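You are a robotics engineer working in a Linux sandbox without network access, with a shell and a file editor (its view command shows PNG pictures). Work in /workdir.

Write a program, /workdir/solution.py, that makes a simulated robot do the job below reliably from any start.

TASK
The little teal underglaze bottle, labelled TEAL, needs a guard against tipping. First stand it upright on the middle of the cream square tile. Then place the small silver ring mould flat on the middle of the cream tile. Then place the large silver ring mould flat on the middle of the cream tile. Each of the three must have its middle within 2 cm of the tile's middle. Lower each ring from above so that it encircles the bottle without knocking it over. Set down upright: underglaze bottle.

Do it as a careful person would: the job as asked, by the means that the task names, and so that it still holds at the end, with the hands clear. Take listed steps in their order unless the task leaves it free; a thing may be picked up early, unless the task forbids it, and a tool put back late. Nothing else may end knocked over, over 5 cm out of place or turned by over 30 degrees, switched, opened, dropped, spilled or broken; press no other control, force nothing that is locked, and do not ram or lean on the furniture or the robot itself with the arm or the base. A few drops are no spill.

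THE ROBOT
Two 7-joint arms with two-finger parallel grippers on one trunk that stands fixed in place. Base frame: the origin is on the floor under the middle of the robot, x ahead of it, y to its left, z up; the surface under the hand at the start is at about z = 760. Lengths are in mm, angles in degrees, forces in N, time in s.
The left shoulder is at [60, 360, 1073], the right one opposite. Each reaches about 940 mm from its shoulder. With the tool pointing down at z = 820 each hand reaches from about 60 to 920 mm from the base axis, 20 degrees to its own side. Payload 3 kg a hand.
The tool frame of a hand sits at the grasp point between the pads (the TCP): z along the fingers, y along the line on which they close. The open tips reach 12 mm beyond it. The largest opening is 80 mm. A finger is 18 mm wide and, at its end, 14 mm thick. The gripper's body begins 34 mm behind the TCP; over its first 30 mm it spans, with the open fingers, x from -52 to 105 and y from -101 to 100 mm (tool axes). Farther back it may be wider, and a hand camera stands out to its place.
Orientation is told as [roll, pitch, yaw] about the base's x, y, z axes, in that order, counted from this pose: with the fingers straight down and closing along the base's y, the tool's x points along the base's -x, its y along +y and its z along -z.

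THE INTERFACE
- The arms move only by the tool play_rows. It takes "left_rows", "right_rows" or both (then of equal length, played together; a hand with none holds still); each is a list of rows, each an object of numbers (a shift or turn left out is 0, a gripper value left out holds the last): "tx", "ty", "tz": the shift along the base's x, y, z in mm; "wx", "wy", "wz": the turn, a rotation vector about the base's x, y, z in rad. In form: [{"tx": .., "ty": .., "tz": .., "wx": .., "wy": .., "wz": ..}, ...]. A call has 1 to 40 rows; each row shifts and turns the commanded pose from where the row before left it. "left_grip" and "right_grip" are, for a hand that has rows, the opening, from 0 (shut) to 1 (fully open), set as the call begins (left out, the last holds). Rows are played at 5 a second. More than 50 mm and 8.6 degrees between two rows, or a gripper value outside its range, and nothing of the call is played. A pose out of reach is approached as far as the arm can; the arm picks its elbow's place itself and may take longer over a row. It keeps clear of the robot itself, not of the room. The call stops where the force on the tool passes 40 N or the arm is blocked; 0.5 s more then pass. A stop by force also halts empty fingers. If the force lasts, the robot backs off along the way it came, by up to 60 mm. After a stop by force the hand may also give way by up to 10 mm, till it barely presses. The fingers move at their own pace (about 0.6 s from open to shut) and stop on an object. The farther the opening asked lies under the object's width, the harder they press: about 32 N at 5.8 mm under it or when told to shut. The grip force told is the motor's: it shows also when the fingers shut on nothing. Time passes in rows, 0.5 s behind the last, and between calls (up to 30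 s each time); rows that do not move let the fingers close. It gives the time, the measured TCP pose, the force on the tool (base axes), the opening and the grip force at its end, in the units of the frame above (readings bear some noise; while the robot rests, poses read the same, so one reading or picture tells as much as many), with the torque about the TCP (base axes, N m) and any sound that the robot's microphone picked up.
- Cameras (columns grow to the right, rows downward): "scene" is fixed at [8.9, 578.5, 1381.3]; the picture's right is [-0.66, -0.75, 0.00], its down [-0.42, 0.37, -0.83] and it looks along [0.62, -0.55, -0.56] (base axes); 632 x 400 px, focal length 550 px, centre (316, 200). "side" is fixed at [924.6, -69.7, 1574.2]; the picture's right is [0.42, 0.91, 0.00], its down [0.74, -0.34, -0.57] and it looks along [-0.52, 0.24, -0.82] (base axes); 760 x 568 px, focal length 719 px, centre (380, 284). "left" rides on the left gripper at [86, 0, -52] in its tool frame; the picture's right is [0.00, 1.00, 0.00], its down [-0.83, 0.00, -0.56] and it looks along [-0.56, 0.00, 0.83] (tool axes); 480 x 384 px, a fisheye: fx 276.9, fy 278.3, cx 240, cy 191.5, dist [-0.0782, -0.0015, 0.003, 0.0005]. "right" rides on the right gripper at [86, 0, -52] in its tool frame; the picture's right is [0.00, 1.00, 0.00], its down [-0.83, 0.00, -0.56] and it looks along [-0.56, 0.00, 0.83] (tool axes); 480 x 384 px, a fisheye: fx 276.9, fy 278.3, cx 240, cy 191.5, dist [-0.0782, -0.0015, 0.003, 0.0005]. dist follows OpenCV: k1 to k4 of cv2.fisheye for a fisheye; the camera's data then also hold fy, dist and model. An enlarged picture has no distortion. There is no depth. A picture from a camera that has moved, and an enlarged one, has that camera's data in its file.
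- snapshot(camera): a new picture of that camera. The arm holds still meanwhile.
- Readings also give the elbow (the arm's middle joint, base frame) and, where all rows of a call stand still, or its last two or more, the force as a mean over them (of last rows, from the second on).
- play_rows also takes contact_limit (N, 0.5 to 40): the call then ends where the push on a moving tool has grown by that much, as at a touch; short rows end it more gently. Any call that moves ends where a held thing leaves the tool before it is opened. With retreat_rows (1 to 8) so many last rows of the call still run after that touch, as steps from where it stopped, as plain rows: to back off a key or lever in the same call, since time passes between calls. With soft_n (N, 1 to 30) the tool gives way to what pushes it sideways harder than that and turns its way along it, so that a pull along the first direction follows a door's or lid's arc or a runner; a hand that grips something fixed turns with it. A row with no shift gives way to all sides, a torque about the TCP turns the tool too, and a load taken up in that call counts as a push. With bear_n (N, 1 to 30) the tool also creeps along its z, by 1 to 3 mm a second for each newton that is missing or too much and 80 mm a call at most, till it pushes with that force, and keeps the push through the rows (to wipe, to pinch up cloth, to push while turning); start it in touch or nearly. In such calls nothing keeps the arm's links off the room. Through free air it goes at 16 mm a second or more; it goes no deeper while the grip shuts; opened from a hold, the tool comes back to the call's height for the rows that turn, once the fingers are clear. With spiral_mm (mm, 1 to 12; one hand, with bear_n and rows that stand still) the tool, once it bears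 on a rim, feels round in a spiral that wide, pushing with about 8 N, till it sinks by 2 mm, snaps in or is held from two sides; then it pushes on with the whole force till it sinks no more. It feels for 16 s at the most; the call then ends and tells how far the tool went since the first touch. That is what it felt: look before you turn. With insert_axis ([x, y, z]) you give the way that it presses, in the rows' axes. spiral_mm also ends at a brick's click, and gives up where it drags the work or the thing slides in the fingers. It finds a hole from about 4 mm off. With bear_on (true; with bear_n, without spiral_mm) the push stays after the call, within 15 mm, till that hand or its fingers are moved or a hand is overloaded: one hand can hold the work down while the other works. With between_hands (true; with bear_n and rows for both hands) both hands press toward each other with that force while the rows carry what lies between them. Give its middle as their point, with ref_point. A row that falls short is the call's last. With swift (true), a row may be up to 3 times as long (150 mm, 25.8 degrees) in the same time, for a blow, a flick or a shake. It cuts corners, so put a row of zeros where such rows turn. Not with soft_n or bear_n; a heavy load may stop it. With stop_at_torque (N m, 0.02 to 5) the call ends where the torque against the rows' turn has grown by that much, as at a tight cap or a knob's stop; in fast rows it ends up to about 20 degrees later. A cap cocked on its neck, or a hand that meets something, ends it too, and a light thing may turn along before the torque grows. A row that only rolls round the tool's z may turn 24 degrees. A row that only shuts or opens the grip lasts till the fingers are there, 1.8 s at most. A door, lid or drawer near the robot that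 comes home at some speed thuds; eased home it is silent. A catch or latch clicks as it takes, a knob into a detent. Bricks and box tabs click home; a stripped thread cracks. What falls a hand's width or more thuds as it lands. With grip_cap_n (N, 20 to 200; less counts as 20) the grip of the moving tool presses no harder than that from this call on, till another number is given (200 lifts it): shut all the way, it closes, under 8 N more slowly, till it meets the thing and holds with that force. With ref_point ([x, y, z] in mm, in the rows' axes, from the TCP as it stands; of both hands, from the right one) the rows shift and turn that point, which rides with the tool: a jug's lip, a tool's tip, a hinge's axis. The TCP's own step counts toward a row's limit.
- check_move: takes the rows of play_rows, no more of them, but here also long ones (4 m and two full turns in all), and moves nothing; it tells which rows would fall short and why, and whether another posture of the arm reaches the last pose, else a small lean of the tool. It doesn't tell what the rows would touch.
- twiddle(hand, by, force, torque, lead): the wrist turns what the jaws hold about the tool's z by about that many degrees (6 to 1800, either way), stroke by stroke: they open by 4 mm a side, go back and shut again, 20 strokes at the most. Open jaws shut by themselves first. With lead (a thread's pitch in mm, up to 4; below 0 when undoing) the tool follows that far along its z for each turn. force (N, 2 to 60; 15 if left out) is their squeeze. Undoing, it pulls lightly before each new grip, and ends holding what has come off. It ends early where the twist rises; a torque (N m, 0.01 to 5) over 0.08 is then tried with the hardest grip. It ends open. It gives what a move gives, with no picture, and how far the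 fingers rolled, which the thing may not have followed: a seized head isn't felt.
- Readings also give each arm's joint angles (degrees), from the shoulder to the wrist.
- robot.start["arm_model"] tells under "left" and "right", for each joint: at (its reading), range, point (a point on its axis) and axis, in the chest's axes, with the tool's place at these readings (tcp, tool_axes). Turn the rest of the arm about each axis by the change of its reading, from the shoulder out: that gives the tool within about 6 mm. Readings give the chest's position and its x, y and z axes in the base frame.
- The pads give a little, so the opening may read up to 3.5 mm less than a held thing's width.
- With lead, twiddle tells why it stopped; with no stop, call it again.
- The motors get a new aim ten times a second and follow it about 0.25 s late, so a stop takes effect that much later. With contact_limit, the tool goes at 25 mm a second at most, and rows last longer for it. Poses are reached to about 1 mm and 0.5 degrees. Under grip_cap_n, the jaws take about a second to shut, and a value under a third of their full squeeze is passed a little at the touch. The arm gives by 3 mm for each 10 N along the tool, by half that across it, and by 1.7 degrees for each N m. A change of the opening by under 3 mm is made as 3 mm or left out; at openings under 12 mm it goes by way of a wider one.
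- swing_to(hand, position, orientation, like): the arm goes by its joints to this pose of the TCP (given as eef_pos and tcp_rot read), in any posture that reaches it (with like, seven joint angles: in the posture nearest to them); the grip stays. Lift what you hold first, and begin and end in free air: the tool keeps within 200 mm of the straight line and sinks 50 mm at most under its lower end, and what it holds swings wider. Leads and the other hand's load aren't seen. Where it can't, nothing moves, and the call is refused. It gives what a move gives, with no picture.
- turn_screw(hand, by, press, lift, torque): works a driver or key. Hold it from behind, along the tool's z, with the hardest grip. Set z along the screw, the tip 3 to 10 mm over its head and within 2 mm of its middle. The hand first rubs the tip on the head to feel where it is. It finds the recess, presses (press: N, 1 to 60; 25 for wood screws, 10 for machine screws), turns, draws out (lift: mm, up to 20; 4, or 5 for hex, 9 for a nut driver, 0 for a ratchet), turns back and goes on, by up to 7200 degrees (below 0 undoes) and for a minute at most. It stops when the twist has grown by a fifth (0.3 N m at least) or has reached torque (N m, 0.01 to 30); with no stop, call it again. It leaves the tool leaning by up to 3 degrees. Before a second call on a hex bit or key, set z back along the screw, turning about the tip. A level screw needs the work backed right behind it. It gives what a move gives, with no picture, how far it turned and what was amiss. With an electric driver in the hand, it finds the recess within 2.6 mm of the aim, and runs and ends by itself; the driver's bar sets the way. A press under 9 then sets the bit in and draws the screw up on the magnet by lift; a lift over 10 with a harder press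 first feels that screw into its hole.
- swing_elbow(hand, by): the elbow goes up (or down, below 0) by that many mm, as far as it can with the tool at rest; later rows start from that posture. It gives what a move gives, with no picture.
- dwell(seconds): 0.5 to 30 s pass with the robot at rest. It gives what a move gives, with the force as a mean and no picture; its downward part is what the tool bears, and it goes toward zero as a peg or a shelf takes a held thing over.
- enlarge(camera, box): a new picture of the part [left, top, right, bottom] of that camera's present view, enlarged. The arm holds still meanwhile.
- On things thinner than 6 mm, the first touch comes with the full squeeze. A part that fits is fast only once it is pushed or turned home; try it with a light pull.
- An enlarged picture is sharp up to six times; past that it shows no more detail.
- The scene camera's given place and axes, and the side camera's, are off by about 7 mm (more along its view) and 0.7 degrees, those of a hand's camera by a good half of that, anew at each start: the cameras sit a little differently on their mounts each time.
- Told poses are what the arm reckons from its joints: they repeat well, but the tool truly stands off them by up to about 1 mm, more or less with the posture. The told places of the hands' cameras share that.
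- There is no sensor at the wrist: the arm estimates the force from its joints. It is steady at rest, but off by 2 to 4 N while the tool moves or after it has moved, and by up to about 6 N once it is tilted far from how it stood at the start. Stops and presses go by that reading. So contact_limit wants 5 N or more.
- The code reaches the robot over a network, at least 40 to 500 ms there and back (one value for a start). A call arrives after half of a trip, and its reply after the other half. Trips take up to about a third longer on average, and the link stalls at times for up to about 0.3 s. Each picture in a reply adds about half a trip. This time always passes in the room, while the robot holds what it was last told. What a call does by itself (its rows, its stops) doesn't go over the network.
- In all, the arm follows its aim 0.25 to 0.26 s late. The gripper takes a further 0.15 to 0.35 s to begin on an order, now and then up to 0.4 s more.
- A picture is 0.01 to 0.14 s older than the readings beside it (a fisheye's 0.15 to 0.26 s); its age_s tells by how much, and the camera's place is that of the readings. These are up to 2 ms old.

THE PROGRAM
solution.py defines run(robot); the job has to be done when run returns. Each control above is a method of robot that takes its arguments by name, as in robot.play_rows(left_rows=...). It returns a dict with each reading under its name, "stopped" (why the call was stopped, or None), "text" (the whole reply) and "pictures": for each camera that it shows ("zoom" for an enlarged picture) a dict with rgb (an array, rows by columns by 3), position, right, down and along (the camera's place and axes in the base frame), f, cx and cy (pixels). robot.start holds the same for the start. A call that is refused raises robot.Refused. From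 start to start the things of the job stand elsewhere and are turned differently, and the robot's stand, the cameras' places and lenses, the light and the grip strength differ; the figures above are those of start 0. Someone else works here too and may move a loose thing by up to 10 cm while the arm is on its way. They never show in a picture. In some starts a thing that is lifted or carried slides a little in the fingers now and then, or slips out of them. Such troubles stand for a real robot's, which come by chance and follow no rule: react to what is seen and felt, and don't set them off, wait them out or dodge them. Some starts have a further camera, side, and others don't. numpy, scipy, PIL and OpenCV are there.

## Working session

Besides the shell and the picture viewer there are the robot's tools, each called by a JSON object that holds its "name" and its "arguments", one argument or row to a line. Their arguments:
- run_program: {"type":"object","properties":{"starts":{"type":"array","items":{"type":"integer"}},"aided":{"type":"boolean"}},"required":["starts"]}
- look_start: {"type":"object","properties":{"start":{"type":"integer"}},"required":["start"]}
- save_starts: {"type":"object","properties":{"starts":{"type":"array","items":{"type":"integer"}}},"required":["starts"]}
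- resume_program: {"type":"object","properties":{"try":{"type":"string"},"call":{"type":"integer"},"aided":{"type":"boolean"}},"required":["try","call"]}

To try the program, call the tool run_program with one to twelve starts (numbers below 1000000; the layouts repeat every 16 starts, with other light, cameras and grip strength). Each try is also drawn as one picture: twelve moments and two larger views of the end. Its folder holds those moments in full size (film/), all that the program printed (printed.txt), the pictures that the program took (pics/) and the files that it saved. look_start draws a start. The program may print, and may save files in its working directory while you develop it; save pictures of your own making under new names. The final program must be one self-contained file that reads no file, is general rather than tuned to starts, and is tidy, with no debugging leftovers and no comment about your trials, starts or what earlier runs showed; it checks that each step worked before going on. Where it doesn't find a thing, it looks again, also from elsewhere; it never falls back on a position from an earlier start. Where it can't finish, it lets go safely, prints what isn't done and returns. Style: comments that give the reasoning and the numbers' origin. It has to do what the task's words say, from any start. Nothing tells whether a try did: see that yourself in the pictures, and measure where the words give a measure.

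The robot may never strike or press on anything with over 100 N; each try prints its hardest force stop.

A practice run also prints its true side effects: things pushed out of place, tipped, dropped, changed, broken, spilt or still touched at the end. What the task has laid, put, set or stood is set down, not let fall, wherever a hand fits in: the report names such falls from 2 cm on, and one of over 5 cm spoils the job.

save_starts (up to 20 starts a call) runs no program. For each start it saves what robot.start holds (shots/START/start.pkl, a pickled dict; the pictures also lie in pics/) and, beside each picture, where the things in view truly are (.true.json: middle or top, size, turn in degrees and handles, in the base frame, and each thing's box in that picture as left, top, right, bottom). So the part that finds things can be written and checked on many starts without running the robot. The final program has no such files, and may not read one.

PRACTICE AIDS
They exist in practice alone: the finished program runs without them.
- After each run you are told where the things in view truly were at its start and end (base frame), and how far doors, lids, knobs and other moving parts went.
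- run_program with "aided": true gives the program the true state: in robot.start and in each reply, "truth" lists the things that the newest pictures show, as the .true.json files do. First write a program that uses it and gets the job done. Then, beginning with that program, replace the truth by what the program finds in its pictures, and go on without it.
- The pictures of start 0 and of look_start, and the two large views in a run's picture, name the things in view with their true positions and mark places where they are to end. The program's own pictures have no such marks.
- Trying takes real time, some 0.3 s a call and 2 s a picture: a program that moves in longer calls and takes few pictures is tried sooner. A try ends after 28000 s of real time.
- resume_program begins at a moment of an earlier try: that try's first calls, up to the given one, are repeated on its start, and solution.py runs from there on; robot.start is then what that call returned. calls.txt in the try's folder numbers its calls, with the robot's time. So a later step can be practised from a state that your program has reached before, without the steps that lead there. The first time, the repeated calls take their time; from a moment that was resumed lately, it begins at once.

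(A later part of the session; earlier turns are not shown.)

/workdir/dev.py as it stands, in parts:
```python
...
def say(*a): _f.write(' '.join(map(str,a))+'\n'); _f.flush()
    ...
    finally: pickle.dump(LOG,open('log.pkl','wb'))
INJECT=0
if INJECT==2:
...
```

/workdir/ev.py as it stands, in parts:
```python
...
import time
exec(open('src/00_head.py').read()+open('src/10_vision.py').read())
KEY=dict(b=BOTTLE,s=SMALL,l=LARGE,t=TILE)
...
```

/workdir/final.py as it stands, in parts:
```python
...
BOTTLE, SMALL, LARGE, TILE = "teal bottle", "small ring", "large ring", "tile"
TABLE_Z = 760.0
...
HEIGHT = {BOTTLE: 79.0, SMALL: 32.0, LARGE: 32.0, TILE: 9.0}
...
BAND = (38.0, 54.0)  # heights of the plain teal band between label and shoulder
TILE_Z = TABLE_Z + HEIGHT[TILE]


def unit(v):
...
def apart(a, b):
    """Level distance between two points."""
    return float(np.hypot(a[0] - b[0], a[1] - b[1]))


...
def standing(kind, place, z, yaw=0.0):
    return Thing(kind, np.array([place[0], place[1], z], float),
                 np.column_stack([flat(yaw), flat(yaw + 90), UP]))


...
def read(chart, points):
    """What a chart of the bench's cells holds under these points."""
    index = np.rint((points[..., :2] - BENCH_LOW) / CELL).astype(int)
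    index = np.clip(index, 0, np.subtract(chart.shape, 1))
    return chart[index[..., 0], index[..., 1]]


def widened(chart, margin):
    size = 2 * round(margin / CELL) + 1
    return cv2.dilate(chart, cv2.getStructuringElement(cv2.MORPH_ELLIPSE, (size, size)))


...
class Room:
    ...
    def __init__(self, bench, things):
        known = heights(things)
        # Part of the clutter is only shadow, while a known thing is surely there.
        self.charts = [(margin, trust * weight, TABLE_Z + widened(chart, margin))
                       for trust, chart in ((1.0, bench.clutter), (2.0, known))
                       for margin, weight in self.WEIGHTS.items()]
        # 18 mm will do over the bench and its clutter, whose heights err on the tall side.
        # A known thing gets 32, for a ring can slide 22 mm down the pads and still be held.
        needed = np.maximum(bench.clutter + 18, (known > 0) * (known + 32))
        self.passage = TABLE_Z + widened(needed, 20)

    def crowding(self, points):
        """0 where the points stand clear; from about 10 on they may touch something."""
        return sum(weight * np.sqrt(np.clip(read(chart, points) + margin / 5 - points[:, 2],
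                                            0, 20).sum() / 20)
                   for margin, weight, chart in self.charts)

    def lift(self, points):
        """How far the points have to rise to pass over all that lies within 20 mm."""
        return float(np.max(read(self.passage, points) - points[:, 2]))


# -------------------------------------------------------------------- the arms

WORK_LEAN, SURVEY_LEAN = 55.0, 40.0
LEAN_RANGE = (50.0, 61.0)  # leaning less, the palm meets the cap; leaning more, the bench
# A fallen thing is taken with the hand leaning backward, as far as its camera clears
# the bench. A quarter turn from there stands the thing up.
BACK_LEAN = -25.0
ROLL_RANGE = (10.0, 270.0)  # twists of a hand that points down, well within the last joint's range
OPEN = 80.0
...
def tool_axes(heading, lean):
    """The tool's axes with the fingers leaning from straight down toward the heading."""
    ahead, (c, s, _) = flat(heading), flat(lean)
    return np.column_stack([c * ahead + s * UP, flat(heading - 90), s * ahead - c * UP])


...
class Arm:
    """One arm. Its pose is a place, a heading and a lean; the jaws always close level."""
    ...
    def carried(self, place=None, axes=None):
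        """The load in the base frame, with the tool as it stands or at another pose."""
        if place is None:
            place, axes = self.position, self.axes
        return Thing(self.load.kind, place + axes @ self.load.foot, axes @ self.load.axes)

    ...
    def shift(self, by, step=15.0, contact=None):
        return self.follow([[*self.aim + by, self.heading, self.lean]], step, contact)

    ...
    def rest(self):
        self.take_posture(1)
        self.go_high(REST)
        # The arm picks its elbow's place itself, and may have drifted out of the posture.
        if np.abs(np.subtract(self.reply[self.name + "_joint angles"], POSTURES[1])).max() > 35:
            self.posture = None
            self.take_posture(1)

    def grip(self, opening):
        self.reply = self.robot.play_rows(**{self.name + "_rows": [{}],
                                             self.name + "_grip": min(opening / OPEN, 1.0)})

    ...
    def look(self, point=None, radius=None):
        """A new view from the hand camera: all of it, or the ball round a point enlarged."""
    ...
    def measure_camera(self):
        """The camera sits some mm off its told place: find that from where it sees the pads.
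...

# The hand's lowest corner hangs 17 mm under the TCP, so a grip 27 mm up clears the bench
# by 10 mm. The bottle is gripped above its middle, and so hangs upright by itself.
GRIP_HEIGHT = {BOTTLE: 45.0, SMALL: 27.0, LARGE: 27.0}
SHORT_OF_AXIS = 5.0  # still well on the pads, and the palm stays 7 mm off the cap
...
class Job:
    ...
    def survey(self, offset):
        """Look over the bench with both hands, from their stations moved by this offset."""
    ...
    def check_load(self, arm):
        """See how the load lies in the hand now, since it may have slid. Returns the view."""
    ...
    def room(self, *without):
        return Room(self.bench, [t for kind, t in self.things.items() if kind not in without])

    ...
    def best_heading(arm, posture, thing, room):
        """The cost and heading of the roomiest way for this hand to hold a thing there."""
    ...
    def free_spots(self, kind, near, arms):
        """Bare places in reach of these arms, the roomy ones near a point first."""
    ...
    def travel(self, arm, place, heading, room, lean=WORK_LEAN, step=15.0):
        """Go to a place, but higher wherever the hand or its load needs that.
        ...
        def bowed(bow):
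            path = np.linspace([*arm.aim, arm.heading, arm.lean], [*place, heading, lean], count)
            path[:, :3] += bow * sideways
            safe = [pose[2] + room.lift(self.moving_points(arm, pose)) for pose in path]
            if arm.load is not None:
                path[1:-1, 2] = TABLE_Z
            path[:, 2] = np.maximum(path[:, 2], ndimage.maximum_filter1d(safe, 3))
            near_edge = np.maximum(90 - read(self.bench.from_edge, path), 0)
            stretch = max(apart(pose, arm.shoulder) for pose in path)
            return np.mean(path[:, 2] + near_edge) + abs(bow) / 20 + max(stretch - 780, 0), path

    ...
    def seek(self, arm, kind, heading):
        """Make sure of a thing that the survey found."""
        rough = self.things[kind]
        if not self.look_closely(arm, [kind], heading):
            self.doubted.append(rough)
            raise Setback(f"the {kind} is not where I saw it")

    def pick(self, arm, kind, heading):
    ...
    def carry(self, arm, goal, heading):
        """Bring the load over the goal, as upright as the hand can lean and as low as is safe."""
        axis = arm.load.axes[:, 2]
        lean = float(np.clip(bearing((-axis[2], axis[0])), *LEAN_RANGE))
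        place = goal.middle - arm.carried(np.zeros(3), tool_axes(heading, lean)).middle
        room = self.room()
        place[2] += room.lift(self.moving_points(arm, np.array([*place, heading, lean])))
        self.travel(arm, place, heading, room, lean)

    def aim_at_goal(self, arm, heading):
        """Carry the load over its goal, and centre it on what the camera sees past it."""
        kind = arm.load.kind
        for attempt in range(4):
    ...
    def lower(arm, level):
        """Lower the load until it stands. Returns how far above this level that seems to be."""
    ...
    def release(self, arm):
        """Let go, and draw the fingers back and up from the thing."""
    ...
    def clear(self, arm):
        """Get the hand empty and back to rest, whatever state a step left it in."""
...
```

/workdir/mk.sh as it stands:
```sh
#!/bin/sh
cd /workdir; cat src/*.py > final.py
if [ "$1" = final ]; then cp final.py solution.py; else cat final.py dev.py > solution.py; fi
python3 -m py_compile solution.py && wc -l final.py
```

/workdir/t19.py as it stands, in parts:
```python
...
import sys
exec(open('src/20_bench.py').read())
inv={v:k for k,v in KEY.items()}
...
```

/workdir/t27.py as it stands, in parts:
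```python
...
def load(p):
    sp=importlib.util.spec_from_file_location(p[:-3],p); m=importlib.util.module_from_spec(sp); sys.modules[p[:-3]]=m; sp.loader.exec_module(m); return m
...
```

View /workdir/viz/s126.png

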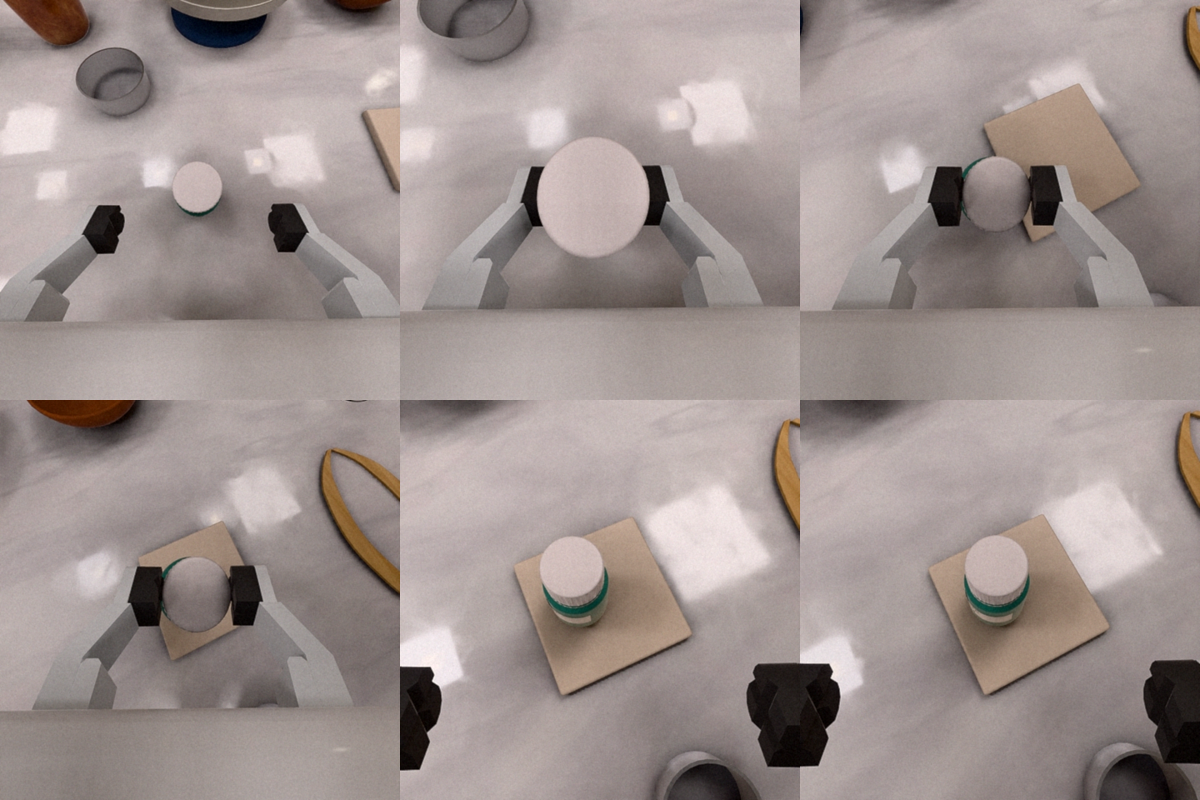

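```bash
cd /workdir && python3 - <<'E'
p='src/20_bench.py'; s=open(p).read()
old=s[s.index("        # 18 mm will do over the bench"):s.index("    def crowding")]
s=s.replace(old,'''        self.tops = TABLE_Z + widened(np.maximum(bench.clutter, known), 20)

''')
old=s[s.index("    def lift(self, points):"):]
s=s.replace(old,'''    def lift(self, points):
        """How far the points have to rise to pass 18 mm over all that lies within 20 mm."""
        return float(np.max(read(self.tops, points) + 18 - points[:, 2]))

    def crossing_height(self, load):
        """The lowest TCP from which a load here could not sweep anything along.

        It may slide until its top is at the pads' lowest corner, and has to pass
        by 5 mm even then. Over the bare bench, a slide does no harm.
        """
        top = float(read(self.tops, load.rims).max())
        return top + 5 + HEIGHT[load.kind] + PAD_CORNER if top > TABLE_Z else TABLE_Z
''')
open(p,'w').write(s)

p='src/00_head.py'; s=open(p).read()
s=s.replace('''TILE_Z = TABLE_Z + HEIGHT[TILE]
''','''TILE_Z = TABLE_Z + HEIGHT[TILE]
PAD_CORNER = 17.0  # how far the leaning hand's lowest corner hangs under the TCP
''')
open(p,'w').write(s)

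p='src/40_job.py'; s=open(p).read()
s=s.replace('''# The hand's lowest corner hangs 17 mm under the TCP, so a grip 27 mm up clears the bench
# by 10 mm. The bottle is gripped above its middle, and so hangs upright by itself.
''','''# With a grip 27 mm up, the hand's lowest corner clears the bench by 10 mm.
# The bottle is gripped above its middle, and so hangs upright by itself.
''')
s=s.replace('''            if arm.load is not None:
                path[1:-1, 2] = TABLE_Z
''','''            if arm.load is not None:
                loads = [arm.carried(pose[:3], tool_axes(*pose[3:])) for pose in path]
                safe = np.maximum(safe, [room.crossing_height(load) for load in loads])
                path[1:-1, 2] = TABLE_Z
''')
s=s.replace('''        self.travel(arm, place, heading, room, lean)

    def aim_at_goal''','''        self.travel(arm, place, heading, room, lean)
        # Down from the crossing height by feel, for the load may have slid on the way.
        arm.shift(place - arm.aim, step=5, contact=6)

    def aim_at_goal''')
open(p,'w').write(s)

s=open('dev.py').read()
if 'INJECT==3' not in s:
    s+='''
if INJECT==3:
    _f2=Arm.follow; _DONE=set()
    def _slide(a,path,step,contact=None):
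        if a.load is None or a.load.kind in _DONE or len(path)<8 or contact: return _f2(a,path,step,contact)
        k=a.load.kind; _DONE.add(k); rng=np.random.default_rng(int(a.aim[0]*100)); p=np.array(path)
        z=TABLE_Z+GRIP_HEIGHT[k]+(rng.uniform(28,46) if k==BOTTLE else rng.uniform(15,20))
        if k==BOTTLE:
            i=int(np.argmax(p[:,2]>z))
            if i==0: return _f2(a,path,step,contact)
            mid=p[i-1].copy(); mid[2]=z; _f2(a,[*p[:i],mid],step); p=p[i:]
        elif a.aim[2]>z+4: return _f2(a,path,step,contact)
        a.grip(a.width+7); a.grip(0); say('INJECTED slide',k,round(a.aim[2]-TABLE_Z-GRIP_HEIGHT[k]),a.width)
        return _f2(a,p,step)
    Arm.follow=_slide
'''
s=s.replace('INJECT=0','INJECT=3')
open('dev.py','w').write(s)
E
./mk.sh; diff final.py final_v4.py
```

```text
1450 final.py
37d36
< PAD_CORNER = 17.0  # how far the leaning hand's lowest corner hangs under the TCP
636c635,638
<         self.tops = TABLE_Z + widened(np.maximum(bench.clutter, known), 20)
---
>         # 18 mm will do over the bench and its clutter, whose heights err on the tall side.
>         # A known thing gets 32, for a ring can slide 22 mm down the pads and still be held.
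>         needed = np.maximum(bench.clutter + 18, (known > 0) * (known + 32))
>         self.passage = TABLE_Z + widened(needed, 20)
645,655c647,648
<         """How far the points have to rise to pass 18 mm over all that lies within 20 mm."""
<         return float(np.max(read(self.tops, points) + 18 - points[:, 2]))
< 
<     def crossing_height(self, load):
<         """The lowest TCP from which a load here could not sweep anything along.
< 
<         It may slide until its top is at the pads' lowest corner, and has to pass
<         by 5 mm even then. Over the bare bench, a slide does no harm.
<         """
<         top = float(read(self.tops, load.rims).max())
<         return top + 5 + HEIGHT[load.kind] + PAD_CORNER if top > TABLE_Z else TABLE_Z
---
>         """How far the points have to rise to pass over all that lies within 20 mm."""
>         return float(np.max(read(self.passage, points) - points[:, 2]))
904,905c897,898
< # With a grip 27 mm up, the hand's lowest corner clears the bench by 10 mm.
< # The bottle is gripped above its middle, and so hangs upright by itself.
---
> # The hand's lowest corner hangs 17 mm under the TCP, so a grip 27 mm up clears the bench
> # by 10 mm. The bottle is gripped above its middle, and so hangs upright by itself.
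1193,1194d1185
<                 loads = [arm.carried(pose[:3], tool_axes(*pose[3:])) for pose in path]
<                 safe = np.maximum(safe, [room.crossing_height(load) for load in loads])
1278,1279d1268
<         # Down from the crossing height by feel, for the load may have slid on the way.
<         arm.shift(place - arm.aim, step=5, contact=6)
```

{"name": "run_program", "arguments": {
  "starts": [94,90,91,92],
  "aided": true
}}

```text
start 94: the program ran to its end; ended at 306 s after 171 calls; force stops 0; side effects: none; picture: runs/026_start94/film.png
truly, at the start (base frame, mm): underglaze bottle middle [700.0, 70.0, 798.0], turned 180.0 degrees; bisque tile face top [725.0, -173.0, 769.0], turned -6.0 degrees; small ring mould middle [601.0, -227.0, 776.0], turned 180.0 degrees; bisque tile middle [725.0, -173.0, 764.0], turned -2.0 degrees; large ring mould middle [835.0, 149.0, 776.0], turned 30.0 degrees; bottle cap middle [700.0, 70.0, 829.0], turned 180.0 degrees; calliper wing nut middle [605.0, -420.0, 774.0], turned to 0.0 degrees (shut 0.0, open 180.0); calliper leg middle [679.0, -397.0, 766.0], turned to 0.0 degrees (shut 0.0, open 60.0); wooden callipers middle [693.0, -438.0, 769.0], turned 180.0 degrees; stirring stick middle [929.0, 220.0, 853.0], turned -177.0 degrees; glaze brush middle [921.0, 230.0, 854.0], turned -174.0 degrees; brush beaker middle [950.0, 230.0, 808.0], turned 180.0 degrees; banding wheel top middle [960.0, 10.0, 817.0], turned to 0.0 degrees (shut 0.0, open 360.0); rubber stamp middle [660.0, -600.0, 795.0], turned -90.0 degrees; glaze jar lid middle [930.0, 370.0, 844.0], turned -90.0 degrees; banding wheel middle [960.0, 10.0, 781.0], turned 180.0 degrees
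truly, at the end (base frame, mm): underglaze bottle middle [724.0, -173.0, 807.0], turned 161.0 degrees; bisque tile face top [725.0, -173.0, 769.0], turned -6.0 degrees; small ring mould middle [723.0, -174.0, 785.0], turned 170.0 degrees; bisque tile middle [725.0, -173.0, 764.0], turned -2.0 degrees; large ring mould middle [724.0, -173.0, 785.0], turned 15.0 degrees; calliper wing nut middle [605.0, -420.0, 774.0], turned to 0.0 degrees (shut 0.0, open 180.0); calliper leg middle [679.0, -397.0, 766.0], turned to 0.0 degrees (shut 0.0, open 60.0); wooden callipers middle [693.0, -438.0, 769.0], turned 180.0 degrees; rubber stamp middle [660.0, -600.0, 795.0], turned -90.0 degrees; bottle cap middle [724.0, -173.0, 838.0], turned 161.0 degrees; wine glass middle [870.0, -510.0, 857.0], turned 180.0 degrees; ink pad lid middle [645.0, -730.0, 777.0], turned to -0.0 degrees (shut 0.0, open 150.0)
truly, parts that move: calliper wing nut turns from 0 (shut) to 180 (open) degrees: 0 at the start, 0 to 0 on the way, 0 at the end; calliper leg turns from 0 (shut) to 60 (open) degrees: 0 at the start, 0 to 0 on the way, 0 at the end; banding wheel top turns from 0 (shut) to 360 (open) degrees: 0 at the start, 0 to 0 on the way, 0 at the end; ink pad lid turns from 0 (shut) to 150 (open) degrees: -0 at the start, -0 to -0 on the way, -0 at the end
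Done: the bottle stands on the tile inside both rings.

start 90: the program ran to its end; ended at 385 s after 204 calls; force stops 0; side effects: none; picture: runs/026_start90/film.png
truly, at the start (base frame, mm): underglaze bottle middle [700.0, 70.0, 798.0], turned 180.0 degrees; bisque tile face top [712.0, -93.0, 769.0], turned -112.0 degrees; small ring mould middle [699.0, -337.0, 776.0], turned -128.0 degrees; bisque tile middle [712.0, -93.0, 764.0], turned -108.0 degrees; large ring mould middle [625.0, 377.0, 776.0], turned -38.0 degrees; bottle cap middle [700.0, 70.0, 829.0], turned 180.0 degrees; stirring stick middle [929.0, 220.0, 853.0], turned -177.0 degrees; calliper wing nut middle [605.0, -420.0, 774.0], turned to 0.0 degrees (shut 0.0, open 180.0); glaze brush middle [921.0, 230.0, 854.0], turned -174.0 degrees; calliper leg middle [679.0, -397.0, 766.0], turned to 0.0 degrees (shut 0.0, open 60.0); glaze jar lid middle [930.0, 370.0, 844.0], turned -90.0 degrees; wooden callipers middle [693.0, -438.0, 769.0], turned 180.0 degrees; brush beaker middle [950.0, 230.0, 808.0], turned 180.0 degrees; glaze jar middle [930.0, 370.0, 804.0], turned -90.0 degrees
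truly, at the end (base frame, mm): underglaze bottle middle [711.0, -91.0, 807.0], turned 177.0 degrees; bisque tile face top [712.0, -93.0, 769.0], turned -112.0 degrees; small ring mould middle [711.0, -89.0, 785.0], turned -63.0 degrees; bisque tile middle [712.0, -93.0, 764.0], turned -108.0 degrees; large ring mould middle [710.0, -90.0, 785.0], turned -70.0 degrees; calliper wing nut middle [605.0, -420.0, 774.0], turned to 0.0 degrees (shut 0.0, open 180.0); calliper leg middle [679.0, -397.0, 766.0], turned to 0.0 degrees (shut 0.0, open 60.0); wooden callipers middle [693.0, -438.0, 769.0], turned 180.0 degrees; rubber stamp middle [660.0, -600.0, 795.0], turned -90.0 degrees; wine glass middle [870.0, -510.0, 857.0], turned 180.0 degrees; ink pad lid middle [645.0, -730.0, 777.0], turned to -0.0 degrees (shut 0.0, open 150.0)
truly, parts that move: calliper wing nut turns from 0 (shut) to 180 (open) degrees: 0 at the start, 0 to 0 on the way, 0 at the end; calliper leg turns from 0 (shut) to 60 (open) degrees: 0 at the start, 0 to 0 on the way, 0 at the end; ink pad lid turns from 0 (shut) to 150 (open) degrees: -0 at the start, -0 to -0 on the way, -0 at the end; banding wheel top turns from 0 (shut) to 360 (open) degrees: 0 at the start, 0 to 0 on the way, 0 at the end
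Done: the bottle stands on the tile inside both rings.

start 91: the program ran to its end; ended at 366 s after 198 calls; force stops 0; side effects: none; picture: runs/026_start91/film.png
truly, at the start (base frame, mm): underglaze bottle middle [600.0, 70.0, 798.0], turned 180.0 degrees; bisque tile face top [506.0, -151.0, 769.0], turned -7.0 degrees; small ring mould middle [706.0, -185.0, 776.0], turned -163.0 degrees; bisque tile middle [506.0, -151.0, 764.0], turned -3.0 degrees; large ring mould middle [715.0, 41.0, 776.0], turned -129.0 degrees; bottle cap middle [600.0, 70.0, 829.0], turned 180.0 degrees; calliper wing nut middle [505.0, -420.0, 774.0], turned to 0.0 degrees (shut 0.0, open 180.0); calliper leg middle [579.0, -397.0, 766.0], turned to 0.0 degrees (shut 0.0, open 60.0); stirring stick middle [829.0, 220.0, 853.0], turned -177.0 degrees; wooden callipers middle [593.0, -438.0, 769.0], turned 180.0 degrees; glaze brush middle [821.0, 230.0, 854.0], turned -174.0 degrees; brush beaker middle [850.0, 230.0, 808.0], turned 180.0 degrees; glaze jar lid middle [830.0, 370.0, 844.0], turned -90.0 degrees; banding wheel top middle [860.0, 10.0, 817.0], turned to 0.0 degrees (shut 0.0, open 360.0); glaze jar middle [830.0, 370.0, 804.0], turned -90.0 degrees; wine glass middle [770.0, -510.0, 857.0], turned 180.0 degrees
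truly, at the end (base frame, mm): underglaze bottle middle [506.0, -144.0, 807.0], turned 156.0 degrees; bisque tile face top [506.0, -151.0, 769.0], turned -7.0 degrees; small ring mould middle [505.0, -144.0, 785.0], turned -153.0 degrees; bisque tile middle [506.0, -151.0, 764.0], turned -3.0 degrees; large ring mould middle [505.0, -144.0, 785.0], turned -142.0 degrees; calliper wing nut middle [505.0, -420.0, 774.0], turned to 0.0 degrees (shut 0.0, open 180.0); calliper leg middle [579.0, -397.0, 766.0], turned to 0.0 degrees (shut 0.0, open 60.0); wooden callipers middle [593.0, -438.0, 769.0], turned 180.0 degrees; wine glass middle [770.0, -510.0, 857.0], turned 180.0 degrees; rubber stamp middle [560.0, -600.0, 795.0], turned -90.0 degrees; bottle cap middle [506.0, -144.0, 838.0], turned 156.0 degrees; lid middle [900.0, -410.0, 1047.0], turned -100.0 degrees; glaze jar lid middle [830.0, 370.0, 844.0], turned -90.0 degrees; glaze jar middle [830.0, 370.0, 804.0], turned -90.0 degrees; ink pad lid middle [545.0, -730.0, 777.0], turned to -0.0 degrees (shut 0.0, open 150.0); ink pad middle [550.0, -730.0, 767.0], turned 180.0 degrees
truly, parts that move: calliper wing nut turns from 0 (shut) to 180 (open) degrees: 0 at the start, 0 to 0 on the way, 0 at the end; calliper leg turns from 0 (shut) to 60 (open) degrees: 0 at the start, 0 to 0 on the way, 0 at the end; banding wheel top turns from 0 (shut) to 360 (open) degrees: 0 at the start, 0 to 0 on the way, 0 at the end; ink pad lid turns from 0 (shut) to 150 (open) degrees: -0 at the start, -0 to -0 on the way, -0 at the end
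Looking again: the small ring is not in the hand.
Done: the bottle stands on the tile inside both rings.

start 92: the program ran to its end; ended at 701 s after 334 calls; force stops 1, the hardest at 40 N; side effects: none; picture: runs/026_start92/film.png
truly, at the start (base frame, mm): underglaze bottle middle [650.0, 20.0, 798.0], turned 180.0 degrees; bisque tile face top [773.0, -194.0, 769.0], turned -12.0 degrees; small ring mould middle [706.0, -326.0, 776.0], turned -63.0 degrees; bisque tile middle [773.0, -194.0, 764.0], turned -8.0 degrees; large ring mould middle [604.0, 319.0, 776.0], turned -114.0 degrees; bottle cap middle [650.0, 20.0, 829.0], turned 180.0 degrees; calliper wing nut middle [555.0, -470.0, 774.0], turned to 0.0 degrees (shut 0.0, open 180.0); calliper leg middle [629.0, -447.0, 766.0], turned to 0.0 degrees (shut 0.0, open 60.0); wooden callipers middle [643.0, -488.0, 769.0], turned 180.0 degrees; stirring stick middle [879.0, 170.0, 853.0], turned -177.0 degrees; glaze brush middle [871.0, 180.0, 854.0], turned -174.0 degrees; glaze jar lid middle [880.0, 320.0, 844.0], turned -90.0 degrees; brush beaker middle [900.0, 180.0, 808.0], turned 180.0 degrees; rubber stamp middle [610.0, -650.0, 795.0], turned -90.0 degrees; glaze jar middle [880.0, 320.0, 804.0], turned -90.0 degrees; wine glass middle [820.0, -560.0, 857.0], turned 180.0 degrees
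truly, at the end (base frame, mm): underglaze bottle middle [772.0, -194.0, 807.0], turned 160.0 degrees; bisque tile face top [773.0, -194.0, 769.0], turned -12.0 degrees; small ring mould middle [772.0, -194.0, 785.0], turned -41.0 degrees; bisque tile middle [773.0, -194.0, 764.0], turned -8.0 degrees; large ring mould middle [772.0, -194.0, 785.0], turned -74.0 degrees; calliper wing nut middle [555.0, -470.0, 774.0], turned to 0.0 degrees (shut 0.0, open 180.0); calliper leg middle [629.0, -447.0, 766.0], turned to 0.0 degrees (shut 0.0, open 60.0); wooden callipers middle [643.0, -488.0, 769.0], turned 180.0 degrees; rubber stamp middle [610.0, -650.0, 795.0], turned -90.0 degrees; wine glass middle [820.0, -560.0, 857.0], turned 180.0 degrees; bottle cap middle [772.0, -194.0, 838.0], turned 160.0 degrees; lid middle [950.0, -460.0, 1047.0], turned -100.0 degrees; glaze jar lid middle [880.0, 320.0, 844.0], turned -90.0 degrees
truly, parts that move: calliper wing nut turns from 0 (shut) to 180 (open) degrees: 0 at the start, 0 to 0 on the way, 0 at the end; calliper leg turns from 0 (shut) to 60 (open) degrees: 0 at the start, 0 to 0 on the way, 0 at the end; banding wheel top turns from 0 (shut) to 360 (open) degrees: 0 at the start, 0 to 0 on the way, 0 at the end
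Looking again: the large ring left the hand.
Looking again: the left arm stopped: stopped in row 10 (left hand): the held thing left the tool; the commanded pose is now the measured one.
Looking again: the left arm stopped: stopped in row 24 (left hand): the held thing left the tool; the commanded pose is now the measured one.
Looking again: the right arm stopped: stopped in row 14 (right hand): the held thing left the tool; the commanded pose is now the measured one.
Looking again: the right arm stopped: stopped in row 19 (right hand): the held thing left the tool; the commanded pose is now the measured one.
Done: the bottle stands on the tile inside both rings.
```

```bash
cd /workdir && for s in 94 90 91; do echo == $s; grep -v -E "look_closely|pick|mount|survey" runs/026_start$s/full.txt | cut -c1-130 | head -24; done
```

```text
== 94
move teal bottle right 1 -6 -24 cost 0.5 None
   #15 hold b[701,69,760]d[1,-1,0] 0.76/1.0 in [5,0,-45] w 34.4 F [-1,2,0]
   #16 hold b[700,69,777]d[0,0,-1] 0.73/0.0 in [5,0,-46] w 34.4 F [-1,1,-2]
   carry [19,19,19,19,19,19,19,19,19,19,19,19,19,19,19,19,41] max 41 bow 0
INJECTED slide teal bottle 41 28.9
   carry [65,65,65,65,65,65,65,65,65,65] max 65 bow 0
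   stop: row 5 (right hand): touch; the commanded pose now lies on the row's li
   #17 hold b[724,-174,764]d[0,0,-5] 0.61/0.0 in [4,0,-91] w 28.9 F [0,2,0]
   #17 aim_at_goal t[724,-173,760]d[-1,0,0] 0.73/1.0
   #18 hold b[723,-173,787]d[0,-1,-5] 0.60/0.0 in [4,-1,-91] w 28.9 F [0,1,-2]
   #18 aim_at_goal t[724,-173,760]d[-1,0,0] 0.73/1.0
   stop: row 1 (right hand): touch; the commanded pose now lies on the row's li
   lowered gap -4.9 b[724,-174,764]d[0,-1,-5] 0.00/0.0
move small ring right 1 -26 -24 cost 0.0 None
   #29 hold s[600,-228,760]d[-1,-1,0] 0.79/1.0 in [5,-1,-27] w 49.2 F [-2,2,1]
   #30 hold s[601,-227,779]d[0,0,1] 0.68/1.0 in [5,0,-26] w 49.2 F [0,2,-2]
INJECTED slide small ring 18 47.4
   carry [18,18,18,36,36,36,36,115,115,115,115,115,115] max 115 bow 30
   #31 hold s[728,-175,849]t2d[0,0,0]T2 0.75/1.0 in [10,1,-44] w 47.4 F [0,4,0]
   #31 aim_at_goal b[724,-174,769]d[0,-1,0] 0.79/0.0
   #32 hold s[724,-172,867]t2d[0,-1,0]T2 0.76/1.0 in [10,1,-44] w 47.4 F [0,1,-1]
   #32 aim_at_goal b[724,-174,769]d[0,-1,0] 0.68/0.0
   stop: row 20 (right hand): touch; the commanded pose now lies on the row's l
   lowered gap 0.1 s[725,-173,770]t2d[1,0,0]T2 0.00/0.0
== 90
move teal bottle right 1 -6 -18 cost 0.4 None
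   #15 hold b[700,69,760]d[0,0,0] 0.68/1.0 in [4,0,-46] w 34.3 F [2,2,0]
   #16 hold b[701,69,758]d[1,0,-2]T1 0.75/0.0 in [5,0,-66] w 33.0 F [3,2,0]
   #17 hold b[700,69,777]d[0,0,-3]T1 0.72/0.0 in [5,0,-66] w 33.0 F [2,2,-1]
   carry [39,39,39,39,39,39,39,65,65,65,65,65,65,65,65,65,65,65] max 65 bow 0
   stop: row 4 (right hand): touch; the commanded pose now lies on the row's li
   #18 hold b[713,-92,768]d[-1,-7,-2]T9 0.66/0.0 in [5,-1,-88] w 29.1 F [3,3,2]
   #18 aim_at_goal t[711,-92,760]d[-1,1,0] 0.69/1.0
   #19 hold b[711,-92,786]d[-1,-6,-3]T9 0.67/0.0 in [4,-1,-89] w 29.1 F [2,3,-1]
   #19 aim_at_goal t[711,-92,760]d[-1,1,0] 0.71/1.0
   stop: row 4 (right hand): touch; the commanded pose now lies on the row's li
   lowered gap -1.8 b[711,-92,767]d[-1,-6,-3]T9 0.00/0.0
move teal bottle right 1 -17 -18 cost 0.0 None
   #30 hold b[712,-80,769]d[1,0,0] 0.71/1.0 in [5,-1,-46] w 33.7 F [3,2,1]
   #31 hold b[711,-81,769]d[0,-1,-2]T1 0.78/0.0 in [5,-1,-63] w 33.3 F [2,3,-1]
   #32 hold b[711,-81,786]d[0,-1,-3]T1 0.74/0.0 in [5,-1,-64] w 33.3 F [3,2,-2]
   #33 hold b[709,-92,790]d[0,-1,-1] 0.76/0.0 in [5,-1,-62] w 33.3 F [2,2,1]
   #33 aim_at_goal t[711,-92,760]d[-1,1,0] 0.76/1.0
   stop: row 5 (right hand): touch; the commanded pose now lies on the row's li
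   lowered gap -0.9 b[712,-92,768]d[0,-1,-1] 0.00/0.0
move small ring right 1 -83 -18 cost 4.6 None
   #44 hold s[699,-336,760]d[0,1,0] 0.77/0.9 in [5,0,-27] w 47.8 F [2,4,2]
   #45 hold s[699,-337,821]d[0,0,-1] 0.68/1.0 in [6,0,-28] w 47.8 F [2,3,-1]
   carry [71,19,19,19,25,45,57,87,95,95,115,115,115] max 115 bow -30
== 91
move teal bottle left 1 12 -9 cost 0.0 None
   #15 hold b[599,70,760]d[-1,0,0] 0.69/0.0 in [5,0,-46] w 33.7 F [-2,-1,-1]
   #16 hold b[599,71,777]d[-1,0,-1] 0.75/0.0 in [4,0,-47] w 33.7 F [0,-1,-2]
   carry [20,20,20,20,20,20,20,20,20,20,20,20,20,20,20,20,33] max 33 bow 19
INJECTED slide teal bottle 33 29.7
   carry [65,65,65,65,65,65,65,65,65,65] max 65 bow 4
   stop: row 7 (left hand): touch; the commanded pose now lies on the row's lin
   #17 hold b[510,-150,766]d[-2,-3,-4]T5 0.81/0.0 in [7,0,-83] w 29.3 F [0,0,0]
   #17 aim_at_goal t[504,-150,760]d[-2,1,0] 0.75/1.0
   #18 hold b[504,-150,787]d[-1,-2,-4]T5 0.80/0.0 in [7,0,-83] w 29.3 F [-1,-1,-3]
   #18 aim_at_goal t[504,-149,760]d[-2,2,0] 0.72/1.0
   stop: row 1 (left hand): touch; the commanded pose now lies on the row's lin
   lowered gap -3.7 b[504,-149,765]d[-2,-2,-5]T4 0.00/0.0
move small ring right 1 -25 -14 cost 0.8 None
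   #29 hold s[706,-185,760]d[0,0,0] 0.82/1.0 in [5,0,-28] w 48.3 F [-1,2,1]
   #30 hold s[706,-186,778]d[0,-1,0] 0.74/1.0 in [5,0,-28] w 48.3 F [0,4,2]
INJECTED slide small ring 18 0.0
   carry [19,25,25,25,45,45,45,57,57,67,67,76,76,79,95,115,115,115,115,115,115] max 115 bow -60
PRINT Looking again: the small ring is not in the hand.
move small ring right 1 -19 -14 cost 0.6 None
   #40 hold s[713,-174,760]d[0,0,0] 0.82/1.0 in [5,0,-28] w 48.4 F [1,4,1]
   #41 hold s[713,-174,778]d[1,0,0] 0.73/1.0 in [5,0,-28] w 48.4 F [1,4,-2]
   carry [19,19,25,25,45,45,45,57,67,67,76,76,76,79,115,115,115,115,115,115] max 115 bow -60
   #42 hold s[505,-143,867]d[0,0,0] 0.69/1.0 in [5,0,-28] w 48.4 F [0,3,1]
```

```bash
cd /workdir && grep -v -E "look_closely|pick|mount" runs/026_start92/full.txt | cut -c1-150 | sed -n '22,75p'
```

```text
   #32 hold s[773,-195,866]d[1,-1,1] 0.75/1.0 in [4,0,-45] w 46.9 F [-1,1,0]
   #32 aim_at_goal b[773,-195,769]d[1,-1,0] 0.67/0.0
   stop: row 20 (right hand): touch; the commanded pose now lies on the row's l
   lowered gap 0.4 s[773,-194,769]d[0,0,0] 0.00/0.0
241s c126 #41 survey t[772,-194,760]d[-1,0,0] 0.68/1.0 | b[773,-195,769]d[1,-1,0] 0.64/0.9 | l[604,320,760]d[0,1,0] 0.59/1.0 | s[772,-195,769]d[0,-1,0
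move large ring left 1 36 6 cost 0.1 l[670,-50,760]d[66,-369,0] 0.00/0.0
   #43 hold l[603,319,760]d[-2,1,0] 0.77/1.0 in [5,1,-27] w 69.0 F [-2,-1,1]
   #44 hold l[604,318,778]d[0,0,0] 0.74/1.0 in [5,0,-28] w 69.0 F [-2,0,1]
   stop: row 1 (left hand): the force on the tool passed its limit at 40 N (the
INJECTED slide large ring 18 42.2
   carry [19,19,19,19,19,19,19,19,19,19,19,19,19,19] max 19 bow 0
PRINT Looking again: the large ring left the hand.
322s c163 #52 survey t[772,-194,760]d[-1,0,0] 0.68/1.0 | b[773,-195,769]d[1,-1,0] 0.64/0.9 | l[633,315,760]d[-1,1,0] 0.57/1.0 | s[772,-195,769]d[0,-1,
move large ring left 1 35 6 cost 0.1 l[670,-50,760]d[36,-364,0] 0.00/0.0
   #54 hold l[633,314,760]d[-1,1,0] 0.78/1.0 in [4,1,-29] w 69.0 F [-1,1,2]
   #55 hold l[634,313,777]d[0,0,-1] 0.70/1.0 in [4,0,-29] w 69.0 F [-3,-1,0]
   carry [20,20,20,20,20,20,20,20,20,20,20,20,20] max 20 bow 0
   stop: row 10 (left hand): the held thing left the tool; the commanded pose i
PRINT Looking again: the left arm stopped: stopped in row 10 (left hand): the held thing left the tool; the commanded pose is now the measured one.
396s c197 #63 survey t[772,-194,760]d[-1,0,0] 0.68/1.0 | b[773,-195,769]d[1,-1,0] 0.64/0.9 | l[641,293,760]d[-1,1,0] 0.57/1.0 | s[772,-195,769]d[0,-1,
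move large ring left 1 33 6 cost 0.1 l[670,-50,760]d[28,-342,0] 0.00/0.0
   #65 hold l[641,292,760]d[-1,-1,0] 0.78/1.0 in [5,0,-27] w 68.2 F [-3,0,0]
   #66 hold l[641,292,778]d[0,0,0] 0.72/1.0 in [6,0,-27] w 68.2 F [-2,0,-2]
   carry [18,18,18,18,18,18,18,18,18,18,18,18,18] max 18 bow 0
   stop: row 24 (left hand): the held thing left the tool; the commanded pose i
PRINT Looking again: the left arm stopped: stopped in row 24 (left hand): the held thing left the tool; the commanded pose is now the measured one.
470s c228 #74 survey t[772,-194,760]d[-1,0,0] 0.68/1.0 | b[773,-195,769]d[1,-1,0] 0.64/0.9 | l[660,74,760]d[0,-1,0] 0.52/1.0 | s[772,-195,769]d[0,-1,0
move large ring right 1 -4 -27 cost 0.0 None
   #76 hold l[661,74,760]d[1,0,0] 0.80/1.0 in [5,0,-28] w 69.0 F [-1,0,-1]
   #77 hold l[660,73,778]d[0,-1,0] 0.75/1.0 in [4,-1,-27] w 69.0 F [-1,0,-2]
   carry [19,19,19,19,19,19,19,19,19,19,19,36,115,115,115,115] max 115 bow -90
   stop: row 14 (right hand): the held thing left the tool; the commanded pose 
PRINT Looking again: the right arm stopped: stopped in row 14 (right hand): the held thing left the tool; the commanded pose is now the measured one.
544s c262 #85 survey t[772,-194,760]d[-1,0,0] 0.68/1.0 | b[773,-195,769]d[1,-1,0] 0.64/0.9 | l[636,11,760]d[-1,0,0] 0.52/1.0 | s[772,-195,769]d[0,-1,0
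move large ring right 1 -7 -27 cost 0.0 None
   #87 hold l[637,10,760]d[0,-1,0] 0.78/1.0 in [5,0,-27] w 67.9 F [-1,0,-1]
   #88 hold l[637,11,778]d[0,0,0] 0.78/1.0 in [5,0,-27] w 67.9 F [0,0,-2]
   carry [18,18,18,18,18,18,18,18,36,68,115,115,115,115] max 115 bow -60
   stop: row 19 (right hand): the held thing left the tool; the commanded pose 
PRINT Looking again: the right arm stopped: stopped in row 19 (right hand): the held thing left the tool; the commanded pose is now the measured one.
618s c296 #96 survey t[772,-194,760]d[-1,0,0] 0.68/1.0 | b[773,-195,769]d[1,-1,0] 0.64/0.9 | l[649,-129,760]d[0,1,0] 0.55/1.0 | s[772,-195,769]d[0,-1,
move large ring right 1 -19 -27 cost 0.0 None
   #98 hold l[649,-131,760]d[0,0,0] 0.78/1.0 in [6,0,-27] w 67.2 F [2,0,-2]
   #99 hold l[649,-131,779]d[0,0,0] 0.72/1.0 in [6,-1,-26] w 67.2 F [0,0,-2]
   carry [18,17,17,36,36,36,68,115,115,115,115,115,115,115,115] max 115 bow -30
   #100 hold l[773,-195,866]d[1,-1,0] 0.74/1.0 in [5,0,-26] w 67.2 F [0,0,-1]
   #100 aim_at_goal b[772,-195,769]d[0,-1,0] 0.88/0.0
   #100 aim_at_goal s[772,-195,769]d[0,-1,0] 0.71/0.0
   stop: row 20 (right hand): touch; the commanded pose now lies on the row's l
   lowered gap 0.4 l[773,-195,769]d[0,-1,0] 0.00/0.0
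700s c334 #109 survey t[773,-196,760]d[0,-2,0] 0.63/0.8 | b[773,-196,769]d[1,-2,0] 0.66/0.9 | l[772,-195,769]d[0,-1,0] 0.77/0.5 | s[773,-195,769]d[1,-
PRINT Done: the bottle stands on the tile inside both rings.
```

```bash
cd /workdir && cat >> dev.py <<'E'
if INJECT==4:
    def _run(robot):
        j=Job(robot)
        for a in j.arms: j.clear(a)
        for a in j.arms: a.measure_camera(); a.rest()
        j.survey(np.zeros(2))
        for n in range(18):
            kind,cap=[(LARGE,200),(SMALL,200),(LARGE,20)][n%3]
            a=j.arms[kind==SMALL]; t=j.things[kind]
            if t.fallen: break
            spot=j.free_spots(kind,np.array([560.,(340 if t.foot[1]*a.side<240 else 150)*a.side,760]),[a])[0]
            room=j.room(kind); h0=j.best_heading(a,1,t,room)[1]; h1=j.best_heading(a,1,spot,room)[1]
            robot.play_rows(**{a.name+'_rows':[{}]},grip_cap_n=cap)
            try:
                j.seek(a,kind,h0); j.pick(a,kind,h0); w=a.width; z0=a.load.foot.copy(); f=a.reply[a.name+'_grip_force']
                j.carry(a,spot,h1); j.check_load(a); res=f'slid {np.linalg.norm(a.load.foot-z0):.0f}'
                j.lower(a,TABLE_Z); j.release(a)
            except Setback as e: res=str(e)[:70]; w=f=0
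            say('RESULT',kind,cap,round(apart(t.foot,spot.foot)),w,f,res)
            j.clear(a); robot.snapshot(camera='scene'); a.look()
            if TRUE[kind]['tilt']%180>10: break
            j.things[kind]=standing(kind,TRUE[kind]['centre'],TABLE_Z)
E
sed -i 's/^INJECT=3/INJECT=4/' dev.py && ./mk.sh
```

```text
1450 final.py
```

{"name": "run_program", "arguments": {
  "starts": [92,89,84],
  "aided": true
}}

```text
start 92: the program ran to its end; ended at 722 s after 430 calls; force stops 0; side effects: none; picture: runs/027_start92/film.png
truly, at the start (base frame, mm): underglaze bottle middle [650.0, 20.0, 798.0], turned 180.0 degrees; bisque tile face top [773.0, -194.0, 769.0], turned -12.0 degrees; small ring mould middle [706.0, -326.0, 776.0], turned -63.0 degrees; bisque tile middle [773.0, -194.0, 764.0], turned -8.0 degrees; large ring mould middle [604.0, 319.0, 776.0], turned -114.0 degrees; bottle cap middle [650.0, 20.0, 829.0], turned 180.0 degrees; calliper wing nut middle [555.0, -470.0, 774.0], turned to 0.0 degrees (shut 0.0, open 180.0); calliper leg middle [629.0, -447.0, 766.0], turned to 0.0 degrees (shut 0.0, open 60.0); wooden callipers middle [643.0, -488.0, 769.0], turned 180.0 degrees; stirring stick middle [879.0, 170.0, 853.0], turned -177.0 degrees; glaze brush middle [871.0, 180.0, 854.0], turned -174.0 degrees; glaze jar lid middle [880.0, 320.0, 844.0], turned -90.0 degrees; brush beaker middle [900.0, 180.0, 808.0], turned 180.0 degrees; rubber stamp middle [610.0, -650.0, 795.0], turned -90.0 degrees; glaze jar middle [880.0, 320.0, 804.0], turned -90.0 degrees; wine glass middle [820.0, -560.0, 857.0], turned 180.0 degrees
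truly, at the end (base frame, mm): underglaze bottle middle [650.0, 20.0, 798.0], turned 180.0 degrees; bisque tile face top [773.0, -194.0, 769.0], turned -12.0 degrees; small ring mould middle [629.0, -309.0, 776.0], turned -50.0 degrees; bisque tile middle [773.0, -194.0, 764.0], turned -8.0 degrees; large ring mould middle [651.0, 350.0, 776.0], turned -125.0 degrees; calliper wing nut middle [555.0, -470.0, 774.0], turned to 0.0 degrees (shut 0.0, open 180.0); calliper leg middle [629.0, -447.0, 766.0], turned to 0.0 degrees (shut 0.0, open 60.0); wooden callipers middle [643.0, -488.0, 769.0], turned 180.0 degrees; rubber stamp middle [610.0, -650.0, 795.0], turned -90.0 degrees; wine glass middle [820.0, -560.0, 857.0], turned 180.0 degrees; lid middle [950.0, -460.0, 1047.0], turned -100.0 degrees; glaze jar lid middle [880.0, 320.0, 844.0], turned -90.0 degrees
truly, parts that move: calliper wing nut turns from 0 (shut) to 180 (open) degrees: 0 at the start, 0 to 0 on the way, 0 at the end; calliper leg turns from 0 (shut) to 60 (open) degrees: 0 at the start, 0 to 0 on the way, 0 at the end; banding wheel top turns from 0 (shut) to 360 (open) degrees: 0 at the start, 0 to 0 on the way, 0 at the end

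start 89: the program ran to its end; ended at 663 s after 438 calls; force stops 0; side effects: none; picture: runs/027_start89/film.png
truly, at the start (base frame, mm): underglaze bottle middle [700.0, 120.0, 798.0], turned 180.0 degrees; bisque tile face top [687.0, -72.0, 769.0], turned 178.0 degrees; small ring mould middle [809.0, -171.0, 776.0], turned -178.0 degrees; bisque tile middle [687.0, -72.0, 764.0], turned -178.0 degrees; large ring mould middle [666.0, 202.0, 776.0], turned 131.0 degrees; calliper wing nut middle [605.0, -370.0, 774.0], turned to 0.0 degrees (shut 0.0, open 180.0); calliper leg middle [679.0, -347.0, 766.0], turned to 0.0 degrees (shut 0.0, open 60.0); bottle cap middle [700.0, 120.0, 829.0], turned 180.0 degrees; wooden callipers middle [693.0, -388.0, 769.0], turned 180.0 degrees; rubber stamp middle [660.0, -550.0, 795.0], turned -90.0 degrees
truly, at the end (base frame, mm): underglaze bottle middle [700.0, 120.0, 798.0], turned 180.0 degrees; bisque tile face top [687.0, -72.0, 769.0], turned 178.0 degrees; small ring mould middle [669.0, -229.0, 776.0], turned 180.0 degrees; bisque tile middle [687.0, -72.0, 764.0], turned -178.0 degrees; large ring mould middle [690.0, 250.0, 776.0], turned 136.0 degrees; calliper wing nut middle [605.0, -370.0, 774.0], turned to 0.0 degrees (shut 0.0, open 180.0); rubber stamp middle [660.0, -550.0, 795.0], turned -90.0 degrees; wooden callipers middle [693.0, -388.0, 769.0], turned 180.0 degrees; calliper leg middle [679.0, -347.0, 766.0], turned to 0.0 degrees (shut 0.0, open 60.0); wine glass middle [870.0, -460.0, 857.0], turned 180.0 degrees; ink pad lid middle [645.0, -680.0, 777.0], turned to -0.0 degrees (shut 0.0, open 150.0); ink pad middle [650.0, -680.0, 767.0], turned 180.0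 degrees; bottle cap middle [700.0, 120.0, 829.0], turned 180.0 degrees
truly, parts that move: calliper wing nut turns from 0 (shut) to 180 (open) degrees: 0 at the start, 0 to 0 on the way, 0 at the end; calliper leg turns from 0 (shut) to 60 (open) degrees: 0 at the start, 0 to 0 on the way, 0 at the end; ink pad lid turns from 0 (shut) to 150 (open) degrees: -0 at the start, -0 to -0 on the way, -0 at the end; banding wheel top turns from 0 (shut) to 360 (open) degrees: 0 at the start, 0 to 0 on the way, 0 at the end

start 84: the program ran to its end; ended at 599 s after 438 calls; force stops 0; side effects: none; picture: runs/027_start84/film.png
truly, at the start (base frame, mm): underglaze bottle middle [650.0, 120.0, 798.0], turned 180.0 degrees; bisque tile face top [656.0, 2.0, 769.0], turned -135.0 degrees; small ring mould middle [569.0, -238.0, 776.0], turned -110.0 degrees; bisque tile middle [656.0, 2.0, 764.0], turned -131.0 degrees; large ring mould middle [558.0, 200.0, 776.0], turned 70.0 degrees; bottle cap middle [650.0, 120.0, 829.0], turned 180.0 degrees; calliper wing nut middle [555.0, -370.0, 774.0], turned to 0.0 degrees (shut 0.0, open 180.0); calliper leg middle [629.0, -347.0, 766.0], turned to 0.0 degrees (shut 0.0, open 60.0); wooden callipers middle [643.0, -388.0, 769.0], turned 180.0 degrees; stirring stick middle [879.0, 270.0, 853.0], turned -177.0 degrees; glaze brush middle [871.0, 280.0, 854.0], turned -174.0 degrees; brush beaker middle [900.0, 280.0, 808.0], turned 180.0 degrees
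truly, at the end (base frame, mm): underglaze bottle middle [650.0, 120.0, 798.0], turned 180.0 degrees; bisque tile face top [656.0, 2.0, 769.0], turned -135.0 degrees; small ring mould middle [629.0, -211.0, 776.0], turned -108.0 degrees; bisque tile middle [656.0, 2.0, 764.0], turned -131.0 degrees; large ring mould middle [628.0, 250.0, 776.0], turned 59.0 degrees; calliper wing nut middle [555.0, -370.0, 774.0], turned to 0.0 degrees (shut 0.0, open 180.0); rubber stamp middle [610.0, -550.0, 795.0], turned -90.0 degrees; wooden callipers middle [643.0, -388.0, 769.0], turned 180.0 degrees; calliper leg middle [629.0, -347.0, 766.0], turned to 0.0 degrees (shut 0.0, open 60.0); wine glass middle [820.0, -460.0, 857.0], turned 180.0 degrees; ink pad lid middle [595.0, -680.0, 777.0], turned to -0.0 degrees (shut 0.0, open 150.0); ink pad middle [600.0, -680.0, 767.0], turned 180.0 degrees; bottle cap middle [650.0, 120.0, 829.0], turned 180.0 degrees; glaze jar lid middle [880.0, 420.0, 844.0], turned -90.0 degrees; lid middle [950.0, -360.0, 1047.0], turned -100.0 degrees
truly, parts that move: calliper wing nut turns from 0 (shut) to 180 (open) degrees: 0 at the start, 0 to 0 on the way, 0 at the end; calliper leg turns from 0 (shut) to 60 (open) degrees: 0 at the start, 0 to 0 on the way, 0 at the end; ink pad lid turns from 0 (shut) to 150 (open) degrees: -0 at the start, -0 to -0 on the way, -0 at the end; banding wheel top turns from 0 (shut) to 360 (open) degrees: 0 at the start, 0 to 0 on the way, 0 at the end
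```

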